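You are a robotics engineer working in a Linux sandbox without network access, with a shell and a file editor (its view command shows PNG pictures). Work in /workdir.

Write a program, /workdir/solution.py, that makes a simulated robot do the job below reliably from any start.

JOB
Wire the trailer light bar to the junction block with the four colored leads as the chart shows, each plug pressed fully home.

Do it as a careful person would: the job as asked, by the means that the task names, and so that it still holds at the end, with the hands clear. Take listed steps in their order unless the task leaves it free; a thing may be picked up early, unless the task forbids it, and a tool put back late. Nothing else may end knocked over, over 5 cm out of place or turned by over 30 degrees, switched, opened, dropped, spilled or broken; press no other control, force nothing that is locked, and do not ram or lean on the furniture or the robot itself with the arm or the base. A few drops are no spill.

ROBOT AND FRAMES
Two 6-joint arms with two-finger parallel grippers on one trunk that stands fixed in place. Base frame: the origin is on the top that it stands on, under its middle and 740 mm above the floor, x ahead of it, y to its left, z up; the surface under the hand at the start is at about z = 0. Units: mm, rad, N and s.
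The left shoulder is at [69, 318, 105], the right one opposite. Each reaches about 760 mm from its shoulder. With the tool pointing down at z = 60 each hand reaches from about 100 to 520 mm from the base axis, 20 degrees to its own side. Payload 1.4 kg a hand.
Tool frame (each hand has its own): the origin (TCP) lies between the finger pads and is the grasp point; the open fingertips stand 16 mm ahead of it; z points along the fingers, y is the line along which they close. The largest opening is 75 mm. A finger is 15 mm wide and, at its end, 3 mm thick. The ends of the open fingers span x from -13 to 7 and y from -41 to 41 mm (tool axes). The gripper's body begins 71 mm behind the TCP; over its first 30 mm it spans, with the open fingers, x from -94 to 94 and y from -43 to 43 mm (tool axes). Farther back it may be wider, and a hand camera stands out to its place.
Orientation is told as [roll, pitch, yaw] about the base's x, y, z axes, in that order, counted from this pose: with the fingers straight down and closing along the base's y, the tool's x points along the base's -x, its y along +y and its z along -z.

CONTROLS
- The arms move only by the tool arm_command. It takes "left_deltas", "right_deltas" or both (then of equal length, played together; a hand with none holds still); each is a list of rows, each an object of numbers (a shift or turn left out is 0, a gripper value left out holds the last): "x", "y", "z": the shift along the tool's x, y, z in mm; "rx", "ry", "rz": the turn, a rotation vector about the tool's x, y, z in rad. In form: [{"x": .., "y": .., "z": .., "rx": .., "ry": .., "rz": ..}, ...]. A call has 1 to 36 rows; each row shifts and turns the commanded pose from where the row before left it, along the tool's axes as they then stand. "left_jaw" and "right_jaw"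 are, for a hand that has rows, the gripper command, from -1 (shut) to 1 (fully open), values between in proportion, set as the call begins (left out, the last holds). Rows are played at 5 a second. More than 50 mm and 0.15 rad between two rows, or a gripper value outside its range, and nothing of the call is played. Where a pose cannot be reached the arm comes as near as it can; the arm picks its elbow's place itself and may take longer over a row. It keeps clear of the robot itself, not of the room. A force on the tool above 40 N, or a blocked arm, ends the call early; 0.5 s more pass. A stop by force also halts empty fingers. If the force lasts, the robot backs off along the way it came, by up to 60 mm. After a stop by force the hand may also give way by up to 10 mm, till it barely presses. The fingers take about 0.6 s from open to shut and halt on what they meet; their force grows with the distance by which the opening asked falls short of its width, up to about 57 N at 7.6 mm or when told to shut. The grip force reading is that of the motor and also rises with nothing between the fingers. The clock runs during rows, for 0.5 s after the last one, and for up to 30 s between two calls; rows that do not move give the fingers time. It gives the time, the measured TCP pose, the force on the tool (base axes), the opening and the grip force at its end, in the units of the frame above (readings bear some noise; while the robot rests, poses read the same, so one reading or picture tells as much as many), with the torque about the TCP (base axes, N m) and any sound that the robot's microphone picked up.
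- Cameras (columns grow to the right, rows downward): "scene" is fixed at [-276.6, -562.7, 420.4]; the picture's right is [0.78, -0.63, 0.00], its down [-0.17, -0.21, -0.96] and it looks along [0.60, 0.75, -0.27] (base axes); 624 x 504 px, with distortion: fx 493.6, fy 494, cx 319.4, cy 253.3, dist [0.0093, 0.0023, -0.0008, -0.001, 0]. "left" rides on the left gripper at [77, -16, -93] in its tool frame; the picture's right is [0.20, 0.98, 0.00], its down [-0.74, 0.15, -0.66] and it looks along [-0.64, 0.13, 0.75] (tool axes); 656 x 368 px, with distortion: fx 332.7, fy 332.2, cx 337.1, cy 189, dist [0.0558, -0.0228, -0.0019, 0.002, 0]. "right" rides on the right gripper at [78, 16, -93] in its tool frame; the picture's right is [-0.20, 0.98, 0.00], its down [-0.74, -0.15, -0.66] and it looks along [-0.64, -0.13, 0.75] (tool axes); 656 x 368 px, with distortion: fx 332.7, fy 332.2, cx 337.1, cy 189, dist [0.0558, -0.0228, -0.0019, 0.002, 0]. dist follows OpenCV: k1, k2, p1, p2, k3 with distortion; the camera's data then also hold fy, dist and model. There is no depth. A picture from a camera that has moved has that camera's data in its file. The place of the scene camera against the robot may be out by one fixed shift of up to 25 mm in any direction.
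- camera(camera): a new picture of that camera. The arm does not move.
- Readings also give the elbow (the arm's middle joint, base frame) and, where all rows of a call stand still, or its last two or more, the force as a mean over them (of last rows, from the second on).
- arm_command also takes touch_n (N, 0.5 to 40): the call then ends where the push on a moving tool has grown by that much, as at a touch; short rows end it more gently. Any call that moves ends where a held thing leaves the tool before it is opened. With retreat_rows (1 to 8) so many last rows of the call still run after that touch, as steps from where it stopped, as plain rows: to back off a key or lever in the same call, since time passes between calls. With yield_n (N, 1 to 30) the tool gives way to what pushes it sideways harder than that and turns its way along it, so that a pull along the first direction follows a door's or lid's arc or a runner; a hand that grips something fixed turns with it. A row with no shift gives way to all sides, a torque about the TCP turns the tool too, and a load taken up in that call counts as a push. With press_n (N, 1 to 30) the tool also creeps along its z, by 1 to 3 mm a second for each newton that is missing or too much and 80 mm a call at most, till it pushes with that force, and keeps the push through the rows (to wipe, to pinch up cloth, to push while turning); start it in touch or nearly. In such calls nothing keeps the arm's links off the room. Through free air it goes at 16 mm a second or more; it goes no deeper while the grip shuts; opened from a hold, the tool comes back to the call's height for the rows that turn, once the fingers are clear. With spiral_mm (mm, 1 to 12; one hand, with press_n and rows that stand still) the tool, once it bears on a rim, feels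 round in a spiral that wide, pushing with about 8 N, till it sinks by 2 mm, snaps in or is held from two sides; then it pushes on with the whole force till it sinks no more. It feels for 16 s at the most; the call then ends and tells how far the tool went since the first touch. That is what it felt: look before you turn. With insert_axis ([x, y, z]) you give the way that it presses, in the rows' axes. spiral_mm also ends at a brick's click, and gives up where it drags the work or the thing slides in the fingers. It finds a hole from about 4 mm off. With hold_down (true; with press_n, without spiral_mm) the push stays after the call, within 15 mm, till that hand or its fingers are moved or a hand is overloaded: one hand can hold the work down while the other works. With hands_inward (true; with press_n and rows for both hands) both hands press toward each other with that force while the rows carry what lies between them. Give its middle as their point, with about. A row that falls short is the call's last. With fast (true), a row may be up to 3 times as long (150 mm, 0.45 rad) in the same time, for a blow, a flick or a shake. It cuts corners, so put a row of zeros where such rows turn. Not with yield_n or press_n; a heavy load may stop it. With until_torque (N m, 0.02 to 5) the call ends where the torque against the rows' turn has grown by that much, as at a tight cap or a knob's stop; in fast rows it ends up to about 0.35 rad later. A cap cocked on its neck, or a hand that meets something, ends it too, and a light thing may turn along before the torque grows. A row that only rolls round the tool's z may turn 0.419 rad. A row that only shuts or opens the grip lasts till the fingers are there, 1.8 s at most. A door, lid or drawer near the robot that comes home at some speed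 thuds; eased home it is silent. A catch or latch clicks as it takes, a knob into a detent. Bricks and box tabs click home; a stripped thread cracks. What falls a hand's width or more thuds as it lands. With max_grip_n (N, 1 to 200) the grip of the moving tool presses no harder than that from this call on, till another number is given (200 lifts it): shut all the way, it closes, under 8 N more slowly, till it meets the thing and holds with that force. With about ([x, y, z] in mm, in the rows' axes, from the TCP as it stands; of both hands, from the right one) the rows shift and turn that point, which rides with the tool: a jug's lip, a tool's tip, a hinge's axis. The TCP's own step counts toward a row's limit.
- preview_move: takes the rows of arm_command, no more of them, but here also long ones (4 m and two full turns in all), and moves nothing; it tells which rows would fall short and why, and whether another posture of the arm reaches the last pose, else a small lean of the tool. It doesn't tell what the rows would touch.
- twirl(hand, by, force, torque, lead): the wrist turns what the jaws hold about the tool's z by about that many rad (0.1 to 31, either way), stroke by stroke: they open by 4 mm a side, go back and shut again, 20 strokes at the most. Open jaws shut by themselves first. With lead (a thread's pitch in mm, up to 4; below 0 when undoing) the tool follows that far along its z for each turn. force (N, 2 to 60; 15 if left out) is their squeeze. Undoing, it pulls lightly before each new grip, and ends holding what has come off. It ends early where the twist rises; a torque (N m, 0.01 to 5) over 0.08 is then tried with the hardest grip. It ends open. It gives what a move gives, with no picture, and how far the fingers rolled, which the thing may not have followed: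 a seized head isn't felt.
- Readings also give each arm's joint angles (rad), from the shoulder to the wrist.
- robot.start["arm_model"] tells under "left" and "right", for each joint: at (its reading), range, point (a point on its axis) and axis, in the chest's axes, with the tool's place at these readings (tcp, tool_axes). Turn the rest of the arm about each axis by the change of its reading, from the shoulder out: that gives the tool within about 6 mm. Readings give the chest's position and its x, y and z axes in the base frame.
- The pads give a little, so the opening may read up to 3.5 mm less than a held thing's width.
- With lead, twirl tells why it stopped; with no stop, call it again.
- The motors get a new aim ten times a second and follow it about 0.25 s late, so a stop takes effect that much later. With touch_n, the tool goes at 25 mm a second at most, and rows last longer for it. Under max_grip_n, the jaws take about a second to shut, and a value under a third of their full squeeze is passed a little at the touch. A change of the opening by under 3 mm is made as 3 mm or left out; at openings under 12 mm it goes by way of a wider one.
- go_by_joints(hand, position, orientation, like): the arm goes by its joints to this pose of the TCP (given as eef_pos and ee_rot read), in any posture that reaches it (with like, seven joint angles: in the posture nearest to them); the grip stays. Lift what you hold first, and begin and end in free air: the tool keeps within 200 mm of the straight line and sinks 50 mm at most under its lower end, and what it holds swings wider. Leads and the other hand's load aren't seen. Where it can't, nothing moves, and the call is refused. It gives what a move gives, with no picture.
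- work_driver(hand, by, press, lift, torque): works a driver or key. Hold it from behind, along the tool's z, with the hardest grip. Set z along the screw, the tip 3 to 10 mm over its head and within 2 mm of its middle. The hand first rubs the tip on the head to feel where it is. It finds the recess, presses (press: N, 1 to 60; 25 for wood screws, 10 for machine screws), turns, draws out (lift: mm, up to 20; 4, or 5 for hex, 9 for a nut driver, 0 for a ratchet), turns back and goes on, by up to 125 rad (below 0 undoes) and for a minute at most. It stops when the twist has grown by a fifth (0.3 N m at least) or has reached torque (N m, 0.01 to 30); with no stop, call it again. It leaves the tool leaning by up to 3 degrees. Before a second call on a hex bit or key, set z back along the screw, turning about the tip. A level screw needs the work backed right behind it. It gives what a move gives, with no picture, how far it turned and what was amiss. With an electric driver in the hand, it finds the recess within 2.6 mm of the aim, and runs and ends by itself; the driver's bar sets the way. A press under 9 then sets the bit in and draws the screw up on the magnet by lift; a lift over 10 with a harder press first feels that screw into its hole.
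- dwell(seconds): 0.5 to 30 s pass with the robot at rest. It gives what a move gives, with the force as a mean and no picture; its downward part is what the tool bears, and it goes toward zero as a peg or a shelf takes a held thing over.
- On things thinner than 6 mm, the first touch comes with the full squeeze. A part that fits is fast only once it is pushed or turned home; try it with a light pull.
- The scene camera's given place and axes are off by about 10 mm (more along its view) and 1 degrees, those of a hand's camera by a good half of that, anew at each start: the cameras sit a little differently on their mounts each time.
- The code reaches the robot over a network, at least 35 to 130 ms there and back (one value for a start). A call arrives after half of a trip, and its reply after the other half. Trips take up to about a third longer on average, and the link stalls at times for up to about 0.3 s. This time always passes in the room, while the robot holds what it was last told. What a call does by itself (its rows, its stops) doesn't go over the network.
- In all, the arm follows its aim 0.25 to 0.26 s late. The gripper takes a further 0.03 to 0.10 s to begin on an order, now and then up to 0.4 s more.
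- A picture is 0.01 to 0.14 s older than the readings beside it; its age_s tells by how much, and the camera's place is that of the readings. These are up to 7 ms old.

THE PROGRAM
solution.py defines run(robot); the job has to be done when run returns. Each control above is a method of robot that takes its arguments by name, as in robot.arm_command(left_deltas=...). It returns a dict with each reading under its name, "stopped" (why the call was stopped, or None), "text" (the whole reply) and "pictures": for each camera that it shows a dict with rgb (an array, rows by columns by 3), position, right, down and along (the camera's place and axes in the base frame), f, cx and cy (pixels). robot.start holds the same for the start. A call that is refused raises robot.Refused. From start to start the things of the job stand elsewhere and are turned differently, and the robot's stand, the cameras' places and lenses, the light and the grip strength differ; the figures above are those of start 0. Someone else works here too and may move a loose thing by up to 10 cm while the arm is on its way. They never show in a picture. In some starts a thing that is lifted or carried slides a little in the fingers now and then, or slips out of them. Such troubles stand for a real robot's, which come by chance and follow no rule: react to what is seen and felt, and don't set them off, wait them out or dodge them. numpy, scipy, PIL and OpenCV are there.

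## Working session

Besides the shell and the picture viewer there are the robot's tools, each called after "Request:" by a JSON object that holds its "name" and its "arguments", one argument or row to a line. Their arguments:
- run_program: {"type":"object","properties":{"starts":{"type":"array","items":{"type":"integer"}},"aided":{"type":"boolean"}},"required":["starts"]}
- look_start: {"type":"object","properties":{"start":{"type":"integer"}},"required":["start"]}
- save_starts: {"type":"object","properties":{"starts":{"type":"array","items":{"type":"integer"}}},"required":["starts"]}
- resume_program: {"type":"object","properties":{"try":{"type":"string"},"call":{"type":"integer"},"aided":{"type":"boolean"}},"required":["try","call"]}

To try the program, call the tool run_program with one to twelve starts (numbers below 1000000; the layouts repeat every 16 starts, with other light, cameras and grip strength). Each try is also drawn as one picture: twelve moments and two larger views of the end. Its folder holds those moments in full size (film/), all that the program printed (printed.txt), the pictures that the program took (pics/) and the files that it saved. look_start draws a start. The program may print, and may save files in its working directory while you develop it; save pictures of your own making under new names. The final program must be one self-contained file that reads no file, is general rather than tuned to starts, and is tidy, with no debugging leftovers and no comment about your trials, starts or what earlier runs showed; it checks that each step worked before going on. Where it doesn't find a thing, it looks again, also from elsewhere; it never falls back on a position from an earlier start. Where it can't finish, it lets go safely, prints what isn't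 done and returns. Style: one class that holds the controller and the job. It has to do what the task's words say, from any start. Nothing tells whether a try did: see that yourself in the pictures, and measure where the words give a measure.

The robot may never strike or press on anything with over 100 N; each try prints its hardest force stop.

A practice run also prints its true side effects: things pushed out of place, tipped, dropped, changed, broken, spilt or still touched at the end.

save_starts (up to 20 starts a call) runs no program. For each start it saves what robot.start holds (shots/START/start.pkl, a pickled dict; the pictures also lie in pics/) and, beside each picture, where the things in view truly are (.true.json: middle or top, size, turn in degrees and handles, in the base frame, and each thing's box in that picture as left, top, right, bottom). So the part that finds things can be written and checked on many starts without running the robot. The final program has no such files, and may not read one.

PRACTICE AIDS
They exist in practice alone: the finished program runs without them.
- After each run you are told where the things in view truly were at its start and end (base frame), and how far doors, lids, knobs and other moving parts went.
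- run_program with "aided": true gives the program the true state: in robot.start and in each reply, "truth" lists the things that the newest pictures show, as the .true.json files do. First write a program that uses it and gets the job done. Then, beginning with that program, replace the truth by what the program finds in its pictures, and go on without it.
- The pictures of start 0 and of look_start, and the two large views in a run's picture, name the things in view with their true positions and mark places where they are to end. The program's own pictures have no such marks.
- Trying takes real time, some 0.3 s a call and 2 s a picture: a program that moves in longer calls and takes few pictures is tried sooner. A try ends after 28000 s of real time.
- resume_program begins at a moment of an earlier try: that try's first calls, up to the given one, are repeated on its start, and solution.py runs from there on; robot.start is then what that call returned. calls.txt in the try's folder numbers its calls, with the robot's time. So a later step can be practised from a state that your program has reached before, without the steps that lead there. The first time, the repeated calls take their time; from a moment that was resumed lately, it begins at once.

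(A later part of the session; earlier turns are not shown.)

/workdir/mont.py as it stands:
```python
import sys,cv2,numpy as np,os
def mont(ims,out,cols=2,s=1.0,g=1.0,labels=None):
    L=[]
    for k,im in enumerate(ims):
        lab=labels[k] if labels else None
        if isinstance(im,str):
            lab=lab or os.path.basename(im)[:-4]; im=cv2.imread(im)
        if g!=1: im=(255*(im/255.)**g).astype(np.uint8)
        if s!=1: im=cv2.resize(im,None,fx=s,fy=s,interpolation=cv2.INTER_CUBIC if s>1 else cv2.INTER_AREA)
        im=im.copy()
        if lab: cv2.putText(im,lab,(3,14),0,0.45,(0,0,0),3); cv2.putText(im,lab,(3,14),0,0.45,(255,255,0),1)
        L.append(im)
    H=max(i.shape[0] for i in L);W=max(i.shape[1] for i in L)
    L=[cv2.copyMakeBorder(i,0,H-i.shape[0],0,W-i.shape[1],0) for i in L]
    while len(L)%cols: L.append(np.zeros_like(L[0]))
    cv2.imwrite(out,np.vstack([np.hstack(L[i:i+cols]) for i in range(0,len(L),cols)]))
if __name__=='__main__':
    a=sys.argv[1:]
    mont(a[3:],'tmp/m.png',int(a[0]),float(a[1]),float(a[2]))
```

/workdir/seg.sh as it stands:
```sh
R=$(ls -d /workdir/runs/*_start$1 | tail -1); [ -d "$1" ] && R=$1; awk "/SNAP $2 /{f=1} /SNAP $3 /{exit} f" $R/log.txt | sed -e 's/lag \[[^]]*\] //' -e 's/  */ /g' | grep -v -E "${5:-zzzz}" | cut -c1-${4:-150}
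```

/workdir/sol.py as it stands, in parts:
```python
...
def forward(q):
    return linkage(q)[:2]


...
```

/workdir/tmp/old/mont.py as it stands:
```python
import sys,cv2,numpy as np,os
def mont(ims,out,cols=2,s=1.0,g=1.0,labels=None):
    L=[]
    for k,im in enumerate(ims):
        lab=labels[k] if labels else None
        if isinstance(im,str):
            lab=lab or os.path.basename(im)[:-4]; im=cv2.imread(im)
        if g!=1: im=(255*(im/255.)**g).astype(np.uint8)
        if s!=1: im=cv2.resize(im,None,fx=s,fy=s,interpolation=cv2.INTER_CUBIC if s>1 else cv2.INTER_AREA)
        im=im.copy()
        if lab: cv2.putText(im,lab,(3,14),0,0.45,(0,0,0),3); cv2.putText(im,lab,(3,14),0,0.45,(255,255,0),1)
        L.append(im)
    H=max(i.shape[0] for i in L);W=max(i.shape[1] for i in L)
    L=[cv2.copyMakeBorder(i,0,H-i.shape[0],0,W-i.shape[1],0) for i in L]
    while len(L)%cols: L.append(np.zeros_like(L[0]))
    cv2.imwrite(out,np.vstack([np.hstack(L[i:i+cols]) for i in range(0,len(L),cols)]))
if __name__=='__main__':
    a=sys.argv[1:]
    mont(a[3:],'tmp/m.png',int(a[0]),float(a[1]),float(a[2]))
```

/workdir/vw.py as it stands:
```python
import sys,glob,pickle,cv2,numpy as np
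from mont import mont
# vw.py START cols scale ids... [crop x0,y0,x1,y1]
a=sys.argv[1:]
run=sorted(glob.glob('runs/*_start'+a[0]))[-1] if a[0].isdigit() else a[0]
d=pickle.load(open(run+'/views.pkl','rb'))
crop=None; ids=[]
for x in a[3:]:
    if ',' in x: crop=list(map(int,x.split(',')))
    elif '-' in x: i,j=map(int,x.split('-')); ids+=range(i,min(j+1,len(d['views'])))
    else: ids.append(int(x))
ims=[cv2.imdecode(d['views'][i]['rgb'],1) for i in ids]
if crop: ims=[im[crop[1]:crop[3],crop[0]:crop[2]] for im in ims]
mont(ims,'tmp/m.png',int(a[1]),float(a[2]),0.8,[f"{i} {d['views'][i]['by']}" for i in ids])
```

View /workdir/tmp/m.png

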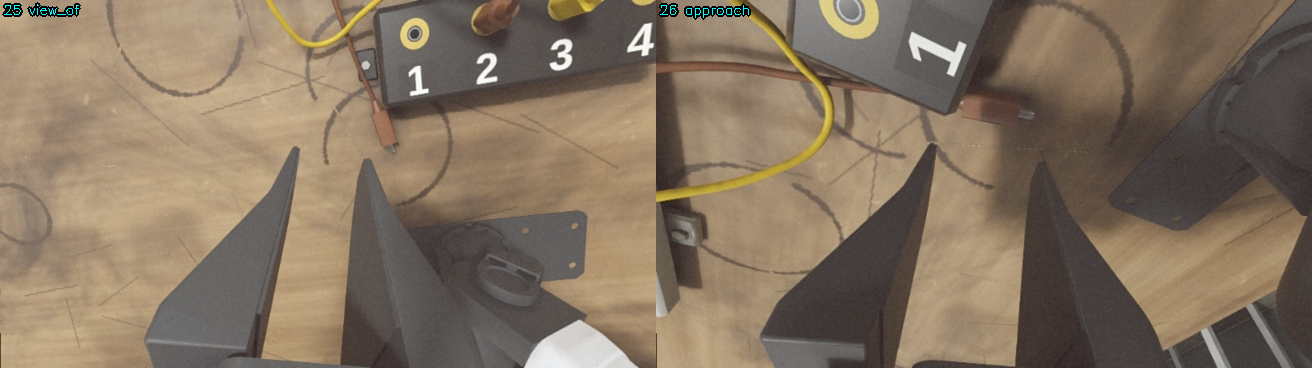

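```bash
cd /workdir && sh seg.sh runs/053_start57 9 24 230 2>/dev/null | grep -v -E "LOOK|grip<let_go|unload<let_go|rise<insert" | cut -c1-230 | head -150
```

```text
SNAP 9 call 118 stand_up ['brown']
 PIVOT [-34. 93. 0.] slant 46
 . 5 travel<carry t 223.1 p [174.4 334.9 165.5] F [-0.2, -0.5, -1.7] o 13.5 14.3 
 . 5 travel<carry t 224.6 p [201.3 339. 164.7] F [-2.0, -1.1, -1.4] o 13.5 14.2 
 . 5 travel<carry t 226.2 p [218.2 348.9 143.5] F [2.8, 1.2, 1.0] o 13.5 13.4 
 . 4 travel<carry t 227.5 p [219.9 346.1 48.9] F [0.2, 0.0, 1.0] o 13.5 14.6 
 . 1 stand_up<stand_up t 229.3 p [219.2 338. 43.8] F [1.1, 0.6, -0.4] o 13.8 5.4 
 . 12 stand_up<stand_up t 232.3 p [216.6 322.2 54.8] F [-3.2, 2.1, 1.5] o 13.8 4.9 
 . 1 grip<stand_up t 233.7 p [216.4 322.6 54.1] F [-0.5, 1.5, -0.6] o 13.0 53.0 
 . 2 unload<stand_up t 234.6 p [216.9 323.8 54.1] F [-0.1, 1.1, -1.2] o 13.0 52.4 
 . 4 stand_up<stand_up t 236.0 p [215. 345.2 84. ] F [-0.6, -1.9, -1.7] o 13.0 53.0 
 HOLD 26 [ 2.4 -0.1 44.1] 16 edge 0.65 c [-3.5 -0.1 23.5] tilt 15 truth [-2.5 -0.1 24.2] 16
 GAP 0 True
SNAP 10 call 128 insert ['brown', '2']
INSERT brown 2
 . 4 travel<insert t 237.6 p [214.7 346.8 164.1] F [0.8, -0.3, -2.1] o 13.0 53.2 
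 . 4 travel<insert t 238.9 p [235.4 305.4 162.8] F [-1.7, 1.4, -1.0] o 13.0 53.5 
 . 4 travel<insert t 240.3 p [245.2 253.8 165.8] F [-0.9, 0.6, 0.0] o 13.0 53.4 
 . 4 travel<insert t 241.7 p [245.4 237.3 105.6] F [1.9, 0.4, 1.6] o 13.0 53.3 
 HOLD 27 [ 2.5 0.1 44.6] 17 edge 0.6 c [-3.8 0.1 24.1] tilt 1 truth [-2.9 1.8 23.5] 1
 RING (array([ 0.5, -0.5, 0. ]), 32)
 . 5 probe<probe t 243.4 p [250.2 231.2 90.7] F [0.1, 0.7, 1.3] o 13.0 52.9 
 . 3 probe<probe t 244.6 p [250.2 232.3 86.9] F [-1.1, -1.4, 7.3] o 13.0 52.9 
 PROBE h -1.0 off 0.4 -1.8 F 7.3
 . 3 probe<probe t 246.7 p [246.2 236.5 90.2] F [0.1, -1.1, 1.1] o 13.0 52.4 
 . 5 probe<probe t 248.3 p [245.6 236.6 84.1] F [0.0, -0.8, 7.6] o 13.0 53.0 
 PROBE h -3.2 off 1.1 -0.8 F 7.6
 . 5 push<press t 249.9 p [243.8 236. 75.8] F [-0.1, -0.2, 19.9] o 13.0 53.1 ['heard: snap']
 . 4 push<<genexpr> t 251.2 p [240.6 237. 72.5] F [0.5, -0.1, 28.6] o 13.0 53.0 
 . 1 grip<press t 252.6 p [240.7 236.9 71.2] F [0.7, -1.4, 26.0] o 13.2 27.8 
 . 1 grip<press t 253.9 p [240.4 237. 70.4] F [0.8, 0.3, 26.3] o 13.2 21.8 
 . 1 grip<press t 255.3 p [240.4 237. 70.4] F [0.4, -0.8, 25.2] o 13.2 21.5 
 . 1 grip<press t 256.6 p [240.2 236.2 68.8] F [1.3, -0.2, 22.6] o 13.5 17.4 
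 . 2 unload<press t 257.6 p [245.3 236.5 72.8] F [-1.9, -0.2, 3.5] o 13.5 16.6 
 PRESS True heard: snap depth -14.5
 . 1 grip<insert t 258.9 p [245. 236.5 72.7] F [0.0, -0.6, 1.7] o 25.4 0.1 
DONE brown 2 az 225 t 261.3
SNAP 11 call 147 connect ['brown', 'TAIL']
 . 20 travel<view_of t 269.9 p [267.5 259.7 161.2] F [1.5, -1.9, 1.9] o 25.4 0.1 
PICK brown [-143. 104. 7.] 191 cost 6.84 angle 58 lean 0
 . 16 travel<approach t 278.8 p [156.4 334.2 71.5] F [-0.7, 0.0, 2.0] o 25.4 0.0 
 find 29 brown [(0.76, [-144, 103, 8], 190)] truth [([-1, 23, 54], 1), ([-141, 103, 9], 86)]
 . 1 travel<approach t 281.7 p [157.4 332.3 45. ] F [0.5, -0.2, 0.9] o 25.4 0.1 
 find 30 brown [(0.74, [-144, 104, 8], 191)] truth [([-1, 23, 54], 1), ([-141, 104, 9], 86)]
GRASP q 4 cost 6.8 tilt 0.55 lean 0.0 off [44.1 8.7 0.9]
 . 1 pick<pick t 283.7 p [157.5 334.1 36.6] F [0.2, -0.5, 1.2] o 25.4 0.0 
 . 4 pick<pick t 285.1 p [158.9 335.3 20.8] F [2.2, 0.0, 5.4] o 25.4 0.4 
 . 1 grip<pick t 288.3 p [159.3 332.3 20.6] F [0.3, 0.8, 4.9] o 3.2 16.8 
 . 4 pick<pick t 289.6 p [186.4 340.2 55.9] F [-0.6, 0.3, -0.9] o 3.0 17.1 
SNAP 12 call 158 lay_down ['brown']
 . 4 travel<carry t 291.4 p [180.9 338.3 79.1] F [1.6, 0.0, 0.3] o 3.0 16.7 
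 . 4 travel<carry t 292.8 p [178.3 338.2 46.1] F [0.3, 0.1, 0.3] o 3.0 16.9 
 . 5 lay_down<lay_down t 294.3 p [159.9 304.9 23. ] F [0.4, 2.6, 0.4] o 3.0 17.4 
LAID brown [-120. 40. 9.] 240
SNAP 13 call 163 connect ['brown', 'TAIL']
 . 10 travel<view_of t 300.7 p [262.3 312.5 154.2] F [0.5, 0.1, 0.9] o 25.1 0.1 
PICK brown [-123. 43. 8.] 233 cost 1.16 angle 61 lean 0
 . 9 travel<approach t 307.9 p [140.5 277.9 72.6] F [1.6, 0.2, 0.4] o 25.1 0.1 ["left hand out of reach, approached as far as the arm can: row 18 (row 18: the arm would meet the robot's body; short by 4.0 mm and 0.0 rad)"]
TROUBLE the arm was stopped on its way
SNAP 14 call 168 connect ['brown', 'TAIL']
 . 9 travel<view_of t 315.6 p [267.3 290.4 153.8] F [0.3, 0.0, 1.6] o 25.1 0.0 
PICK brown [-123. 43. 8.] 233 cost 5.12 angle 79 lean 17
 . 10 travel<approach t 322.6 p [142.6 269. 68.9] F [1.9, 0.4, 1.2] o 25.1 0.0 
 find 33 brown [(0.77, [-122, 43, 7], 228)] truth [([-1, 23, 54], 1), ([-122, 43, 9], 90)]
 . 7 travel<approach t 326.6 p [140.1 276.2 42.4] F [1.4, -0.1, -0.2] o 25.1 0.1 
 find 34 brown [(0.73, [-122, 45, 8], 230), (0.7, [-83, 81, 6], 222)] truth [([-1, 23, 54], 1), ([-122, 43, 9], 90)]
GRASP q 0 cost 4.6 tilt 0.5 lean -0.15 off [7.7 4.6 1.9]
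 . 1 pick<pick t 328.7 p [141.1 275.2 35.6] F [1.4, -0.3, 0.3] o 25.1 0.1 
 . 3 pick<pick t 329.8 p [142.1 274.9 30.8] F [-2.8, 4.8, 16.9] o 24.8 0.0 
 . 5 push<pick t 331.4 p [142.4 276. 30.1] F [-3.4, 1.9, 15.7] o 25.1 0.0 
TROUBLE the hand did not get down to the brown plug
SNAP 15 call 180 connect ['brown', 'TAIL']
 . 11 travel<view_of t 338.9 p [262.4 313. 154.8] F [0.2, -0.5, 1.3] o 25.1 0.1 
PICK brown [-123. 43. 7.] 232 cost 5.8 angle 73 lean 0
 . 9 travel<approach t 345.3 p [151.6 293.5 70.5] F [0.3, 0.4, 1.9] o 25.1 0.0 
 find 36 brown [(0.83, [-123, 43, 8], 231)] truth [([-1, 23, 54], 1), ([-122, 43, 9], 90)]
 . 1 travel<approach t 347.5 p [150.9 292.8 43.5] F [0.7, 0.1, 1.7] o 25.1 0.0 
 find 37 brown [(0.81, [-122, 43, 8], 230)] truth [([-1, 23, 54], 1), ([-122, 43, 9], 90)]
GRASP q 4 cost 5.8 tilt 0.3 lean -0.0 off [20.7 24.4 -0.2]
 . 1 pick<pick t 349.2 p [152.5 290.7 36. ] F [-0.6, 0.9, 1.1] o 25.1 0.1 
 . 4 pick<pick t 350.6 p [154.2 291.2 28.2] F [-2.1, 3.1, 16.6] o 24.6 0.1 
 . 4 push<pick t 351.9 p [154.3 292.5 27.7] F [-2.3, 1.7, 15.3] o 24.8 0.1 
TROUBLE the hand did not get down to the brown plug
SNAP 16 call 191 connect ['brown', 'TAIL']
 . 10 travel<view_of t 359.0 p [265.9 291. 152.9] F [0.7, 0.5, 1.3] o 25.1 0.0 
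PICK brown [-124. 43. 8.] 232 cost 6.09 angle 79 lean -17
 . 21 travel<approach t 372.1 p [136.1 255.7 70.4] F [1.3, -1.0, 1.1] o 25.1 0.0 
 find 39 brown [(0.85, [-123, 43, 8], 231)] truth [([-1, 23, 54], 1), ([-122, 43, 9], 90)]
 . 1 travel<approach t 373.8 p [133.6 259. 41.4] F [-1.0, -0.8, 1.8] o 25.1 0.0 
 find 40 brown [(0.83, [-123, 45, 8], 231)] truth [([-1, 23, 54], 1), ([-122, 43, 9], 90)]
GRASP q 2 cost 6.8 tilt 0.2 lean -0.3 off [ 2.3 -1.9 1.5]
 . 1 pick<pick t 375.0 p [134.2 260.2 37. ] F [1.8, -0.8, -0.3] o 25.1 0.0 
 . 3 pick<pick t 375.7 p [134.4 260.4 36.2] F [-0.4, -1.7, 1.0] o 25.1 0.0 ["left hand out of reach, approached as far as the arm can: row 1 (row 1: the arm would meet the robot's body; short by 7.0 mm and 0.017 rad)"]
 . 9 push<pick t 378.1 p [134.6 257.1 22.2] F [-0.5, -1.6, 8.2] o 24.8 0.1 
 . 1 grip<close_on t 380.7 p [135.2 257. 20.8] F [-0.2, -1.5, 9.0] o 13.5 13.2 
 . 4 pick<pick t 382.0 p [150. 281.1 56.5] F [-1.0, -0.9, -0.1] o 13.5 13.7 
SNAP 17 call 203 lay_down ['brown']
 . 5 travel<carry t 384.6 p [155.3 236.3 82.4] F [0.7, 0.8, -1.9] o 13.5 13.9 
 . 4 travel<carry t 385.9 p [150.6 212.6 47.7] F [0.7, 0.6, 0.9] o 13.5 13.4 
 . 5 lay_down<lay_down t 387.5 p [131.7 178.8 22.2] F [0.2, 1.9, -0.5] o 13.5 14.1 
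LAID brown [-120. -40. 9.] 240
SNAP 18 call 209 connect ['brown', 'TAIL']
 . 11 travel<view_of t 394.1 p [154.3 113.5 181.5] F [-1.2, -1.2, 1.2] o 25.4 0.1 
PICK brown [-120. -40. 7.] 243 cost 0.3 angle 70 lean 0
 . 26 travel<approach t 406.7 p [141. 190.7 68.8] F [-0.3, -0.7, 1.4] o 25.4 0.1 
 find 42 brown [(0.75, [-121, -38, 7], 239)] truth [([-1, 23, 54], 1), ([-121, -38, 9], 81)]
 . 1 travel<approach t 410.0 p [136.8 196.2 40.8] F [-0.6, 1.4, 1.7] o 25.4 0.0 
 find 43 brown [(0.8, [-119, -38, 8], 241)] truth [([-1, 23, 54], 1), ([-121, -38, 9], 81)]
GRASP q 0 cost 0.5 tilt 0.35 lean 0.0 off [1.5 8.9 0.1]
 . 1 pick<pick t 413.4 p [137.6 194.4 34. ] F [2.0, -0.1, 0.6] o 25.4 0.1 
 . 3 pick<pick t 414.5 p [138.1 194.2 28.2] F [-2.4, 3.1, 20.2] o 25.1 0.1 
 . 4 push<pick t 415.9 p [138.1 196.8 26.5] F [-4.5, -0.8, 18.4] o 25.1 0.1 
TROUBLE the hand did not get down to the brown plug
SNAP 19 call 221 connect ['brown', 'TAIL']
 . 8 travel<view_of t 422.3 p [227.8 205.2 162.5] F [-0.2, 0.0, 1.0] o 25.4 0.1 
PICK brown [-124. -33. 7.] 240 cost 3.7 angle 79 lean 0
 . 9 travel<approach t 427.6 p [133.5 197.8 68.8] F [0.3, -0.4, 1.2] o 25.4 0.0 
 find 45 brown [(0.72, [-124, -33, 7], 236)] truth [([-1, 23, 54], 1), ([-124, -34, 8], 85)]
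 . 4 travel<approach t 432.8 p [134.9 195.4 37.9] F [-0.3, 1.2, -0.1] o 25.4 0.0 
 find 46 brown [(0.76, [-122, -33, 6], 237)] truth [([-1, 23, 54], 1), ([-124, -34, 8], 85)]
GRASP q 0 cost 3.5 tilt 0.0 lean 0.0 off [ 4.6 7.1 -2. ]
 . 1 pick<pick t 435.1 p [136. 194.4 31.3] F [-0.1, -0.7, 0.7] o 25.4 0.0 
 . 3 pick<pick t 436.3 p [134.8 195.4 17.8] F [-0.6, 3.5, 8.2] o 25.1 0.1 
 . 1 grip<close_on t 439.0 p [135.8 194.5 18.3] F [0.1, 2.0, 8.3] o 13.5 15.2 
 . 4 pick<pick t 440.4 p [150.3 216.3 51.8] F [-1.0, -1.1, 0.0] o 13.5 14.9 
 HOLD 47 [31.4 -0.3 9.3] 89 edge 0.46 c [ 9.9 -0.3 8.9] tilt 89 truth [10.6 1.2 7.9] 84
SNAP 20 call 232 stand_up ['brown']
 PIVOT [-34. -93. 0.] slant 60
 . 5 travel<carry t 442.4 p [150.3 216.6 162.5] F [-0.1, 2.0, -2.7] o 13.5 15.3 
 . 5 travel<carry t 444.2 p [169.3 186.4 164.4] F [0.1, 0.5, -1.1] o 13.5 14.8 
 . 5 travel<carry t 445.7 p [189.5 159.5 164.2] F [-1.7, 0.6, -0.7] o 13.5 15.2 
 . 4 travel<carry t 447.1 p [202.4 136.7 165.7] F [0.0, 1.1, -1.2] o 13.2 14.3 
 . 4 travel<carry t 448.4 p [214.3 112.2 163.7] F [-0.9, 2.3, -1.9] o 13.2 14.5 
 . 4 travel<carry t 449.8 p [218.7 87.8 136.4] F [2.4, -0.8, 1.8] o 13.2 14.9 
 . 4 travel<carry t 451.2 p [220.3 91.8 38.3] F [-0.2, 0.4, 1.3] o 13.2 14.3 
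 . 1 stand_up<stand_up t 453.6 p [220.9 96.7 34.5] F [1.2, -0.6, 2.4] o 13.5 5.4 
 . 12 stand_up<stand_up t 456.6 p [218.9 120.2 53.9] F [-2.1, 0.8, -1.0] o 13.8 4.1 
 . 1 grip<stand_up t 457.9 p [218.9 120.5 54. ] F [-2.7, -0.3, -1.0] o 12.7 52.5 
 . 2 unload<stand_up t 458.9 p [218.8 118.4 53.9] F [-0.9, 0.6, -1.2] o 12.7 52.7 
 . 4 stand_up<stand_up t 460.2 p [217.7 97.8 84.3] F [-2.2, 2.8, -1.8] o 12.4 53.0 
 HOLD 48 [ 2.7 -0.5 45.3] 18 edge 0.47 c [-4. -0.5 24.9] tilt 17 truth [-4.3 -0.9 27.5] 26
 GAP 0 True
SNAP 21 call 245 insert ['brown', 'TAIL']
INSERT brown TAIL
 . 5 travel<insert t 462.0 p [252.1 106.8 163.2] F [-2.0, 1.2, -2.0] o 12.4 53.1 
 . 5 travel<insert t 463.6 p [334. 164.9 165.4] F [-2.6, 1.4, -1.9] o 12.4 52.7 
 . 5 travel<insert t 465.1 p [393.1 253. 163.9] F [-1.3, 0.5, 0.4] o 12.4 53.0 
 . 4 travel<insert t 466.5 p [402.4 275.1 101.9] F [0.9, -0.4, 0.4] o 12.4 52.8 
 HOLD 49 [ 2.8 -0.8 45.9] 17 edge 0.47 c [-3.4 -0.8 25.3] tilt 2 truth [-4.2 -2.5 25.6] 13
 RING (array([0.3, 1.2, 0. ]), 22)
```

```bash
cd /workdir && sh seg.sh runs/053_start57 21 27 230 2>/dev/null | grep -E "SNAP|HOLD|PROBE|RING|PRESS|TROUBLE|FAILED|push|PICK" | cut -c1-170 | head -70; python vw.py runs/053_start57 3 0.8 33 34 43 48 49 50
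```

```text
SNAP 21 call 245 insert ['brown', 'TAIL']
 HOLD 49 [ 2.8 -0.8 45.9] 17 edge 0.47 c [-3.4 -0.8 25.3] tilt 2 truth [-4.2 -2.5 25.6] 13
 RING (array([0.3, 1.2, 0. ]), 22)
 PROBE h -0.5 off 0.3 -0.8 F 3.7
 PROBE h -1.1 off -0.0 1.3 F 7.6
 PROBE h -1.2 off -0.2 0.4 F 6.3
 PROBE h -1.6 off -2.6 1.0 F 6.8
 PROBE h -1.4 off -0.1 1.1 F 6.9
 PROBE h -1.9 off 0.9 0.4 F 5.3
 PROBE h -2.0 off -1.8 1.0 F 5.6
 PROBE h -1.6 off -0.8 0.6 F 4.7
 PROBE h -2.5 off -0.6 0.3 F 3.7
 . 6 push<press t 501.2 p [410.3 272.4 70.3] F [3.0, -2.8, 15.2] o 12.7 53.0 
 . 3 push<press t 502.4 p [407.9 272.7 67.6] F [3.1, -2.5, 20.6] o 12.7 52.8 
 . 3 push<press t 503.5 p [409.8 271. 62. ] F [4.3, -3.4, 21.5] o 13.0 53.1 
 . 4 push<press t 504.9 p [411.5 271.6 58.4] F [1.3, -4.0, 21.0] o 12.7 52.6 
 . 4 push<press t 506.2 p [411.6 268.2 59.5] F [0.3, -0.4, 21.8] o 12.7 52.4 
 . 7 push<press t 508.2 p [409.9 268.1 59.3] F [6.7, 0.1, 22.7] o 12.7 53.1 
 . 4 push<press t 509.6 p [409.7 271. 58.6] F [6.9, -4.9, 22.8] o 12.7 53.2 
 . 7 push<press t 511.5 p [411. 272.3 55.2] F [0.3, -3.4, 24.3] o 12.7 52.9 
 . 5 push<press t 513.1 p [410.9 268.4 55.1] F [0.7, -0.5, 23.3] o 12.7 52.9 
 . 9 push<press t 515.4 p [408.7 267.6 55.4] F [7.5, -0.6, 23.4] o 12.7 53.0 
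 . 5 push<press t 517.0 p [408.5 271.5 54.3] F [7.2, -4.0, 22.6] o 13.0 52.9 
 PRESS False depth -25.8
FAILED brown TAIL az 145 t 521.5
SNAP 22 call 289 insert ['brown', 'TAIL']
 HOLD 50 [ 1.7 -0.9 44.5] 16 edge 0.43 c [-4.3 -0.9 23.8] tilt 1 truth [ 4.5 0.8 13.2] 96
 RING (array([ 0.7, -1.2, 0. ]), 32)
 PROBE h -4.4 off -0.1 1.7 F 0.9
 PROBE h -7.8 off 0.8 0.6 F 0.6
 . 5 push<press t 534.4 p [394.6 269.8 62.9] F [1.0, -0.9, 16.6] o 13.0 53.2 
 . 3 push<press t 535.5 p [392.2 270.4 60.6] F [1.4, -0.2, 21.0] o 13.0 52.7 
 . 3 push<press t 536.7 p [390.6 271. 56.5] F [1.3, 0.0, 26.0] o 13.0 53.0 
 . 3 push<press t 537.8 p [390.3 272.7 56.2] F [2.7, -2.2, 25.6] o 13.0 52.7 
 . 6 push<press t 539.6 p [392.3 270.7 57.1] F [-0.7, 0.3, 23.7] o 13.0 52.9 
 . 4 push<press t 541.0 p [390.8 268. 57.6] F [1.8, 1.0, 25.6] o 13.0 53.0 
 . 6 push<press t 542.7 p [388.8 270.8 55.5] F [2.5, -0.3, 25.7] o 13.0 52.5 
 . 4 push<press t 544.1 p [389.8 273.6 55.6] F [-1.5, -2.3, 28.8] o 13.0 52.7 
 . 8 push<press t 546.2 p [393.1 270.6 56.8] F [-2.0, 0.4, 28.8] o 13.0 53.2 
 . 6 push<press t 548.0 p [390.2 267.5 56.1] F [2.2, 1.6, 30.3] o 13.0 53.4 
 . 8 push<press t 550.1 p [387.4 270.7 54.2] F [4.0, -0.8, 29.6] o 13.0 52.8 
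 PRESS False depth -20.2
FAILED brown TAIL az 185 t 554.1
SNAP 23 call 311 insert ['brown', 'TAIL']
 HOLD 51 [ 2.5 -0.6 44.5] 18 edge 0.44 c [-4.2 -0.6 24. ] tilt 2 truth [ 5. 0. 13.2] 96
 RING (array([0.7, 0.8, 0. ]), 32)
 PROBE h -5.9 off 1.5 -0.5 F 1.0
FAILED brown TAIL az 225 t 562.6
TROUBLE the brown plug did not go into socket TAIL
SNAP 24 call 318 lay_down ['brown']
SNAP 25 call 326 connect ['brown', 'TAIL']
PICK brown [82. 88. 7.] 263 cost 5.26 angle 116 lean 7
TROUBLE the brown plug was missed
SNAP 26 call 353 connect ['green', 'RIGHT']
PICK green [ -44. -137. 7.] 68 cost 0.0 angle 61 lean 0
 HOLD 66 [24.5 -0.2 27.7] 55 edge 0.62 c [ 6.9 -0.2 15.3] tilt 84 truth [ 6.7 -0.1 18.7] 90
```

View /workdir/tmp/m.png

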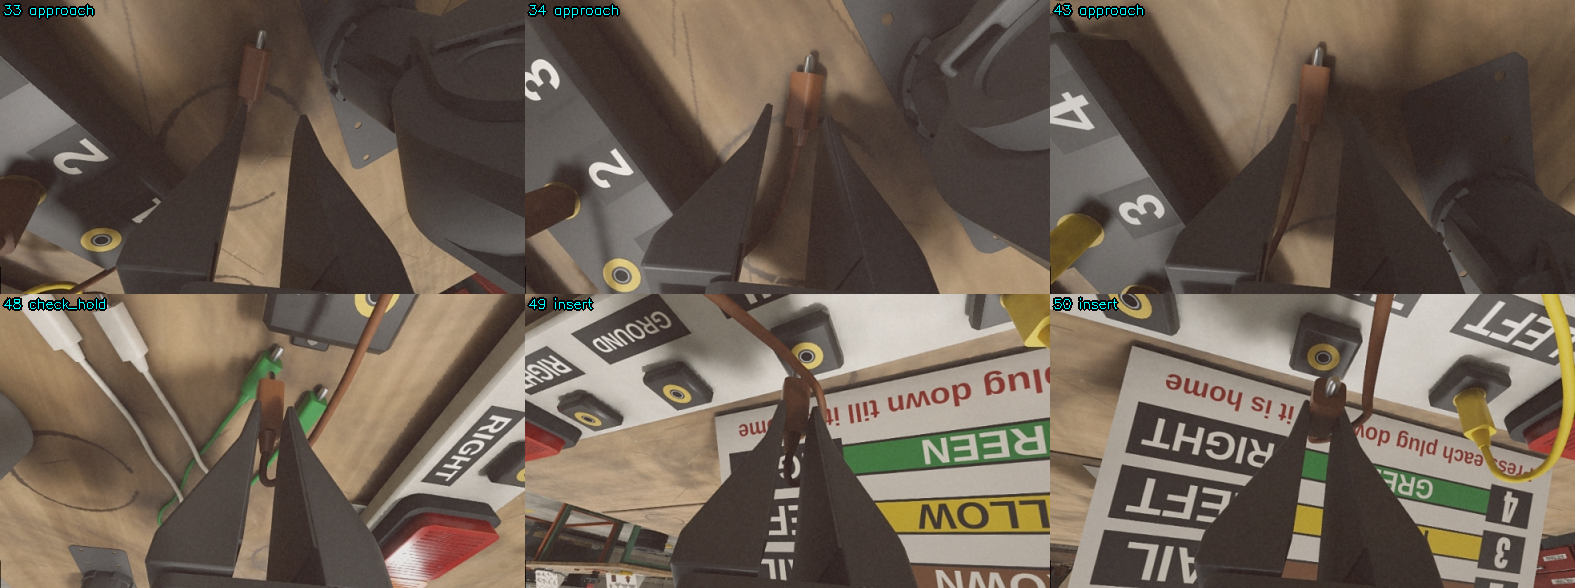

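```bash
cd /workdir && cp -r parts tmp/parts_053 && python - <<'EOF'
from sol import *
np.set_printoptions(precision=2,suppress=True)
for q in ([-1.1,0.2,1.1,1.45,1.57,0],[-1.1,0.15,1.2,1.45,1.57,0],[-1.1,0.1,1.2,1.45,1.57,-0.5]):
    p,R=forward(np.array(q)); print(p,R[:,2])
EOF
awk 'length>120{print FILENAME": "FNR": "length}' parts/*.py; python -m pyflakes sol.py 2>&1 | head
```

```text
[215.95 606.11 248.24] [ 0.17  0.34 -0.92]
[207.28 589.09 237.14] [ 0.15  0.3  -0.94]
[187.58 596.87 254.23] [ 0.17  0.34 -0.92]
parts/c_vision.py: 132: 127
parts/c_vision.py: 133: 121
parts/d_plugs.py: 116: 121
parts/d_plugs.py: 143: 126
parts/d_plugs.py: 155: 123
parts/d_plugs.py: 162: 121
parts/d_plugs.py: 212: 128
parts/d_plugs.py: 245: 124
parts/e_job.py: 67: 125
python3.13: No module named pyflakes
```

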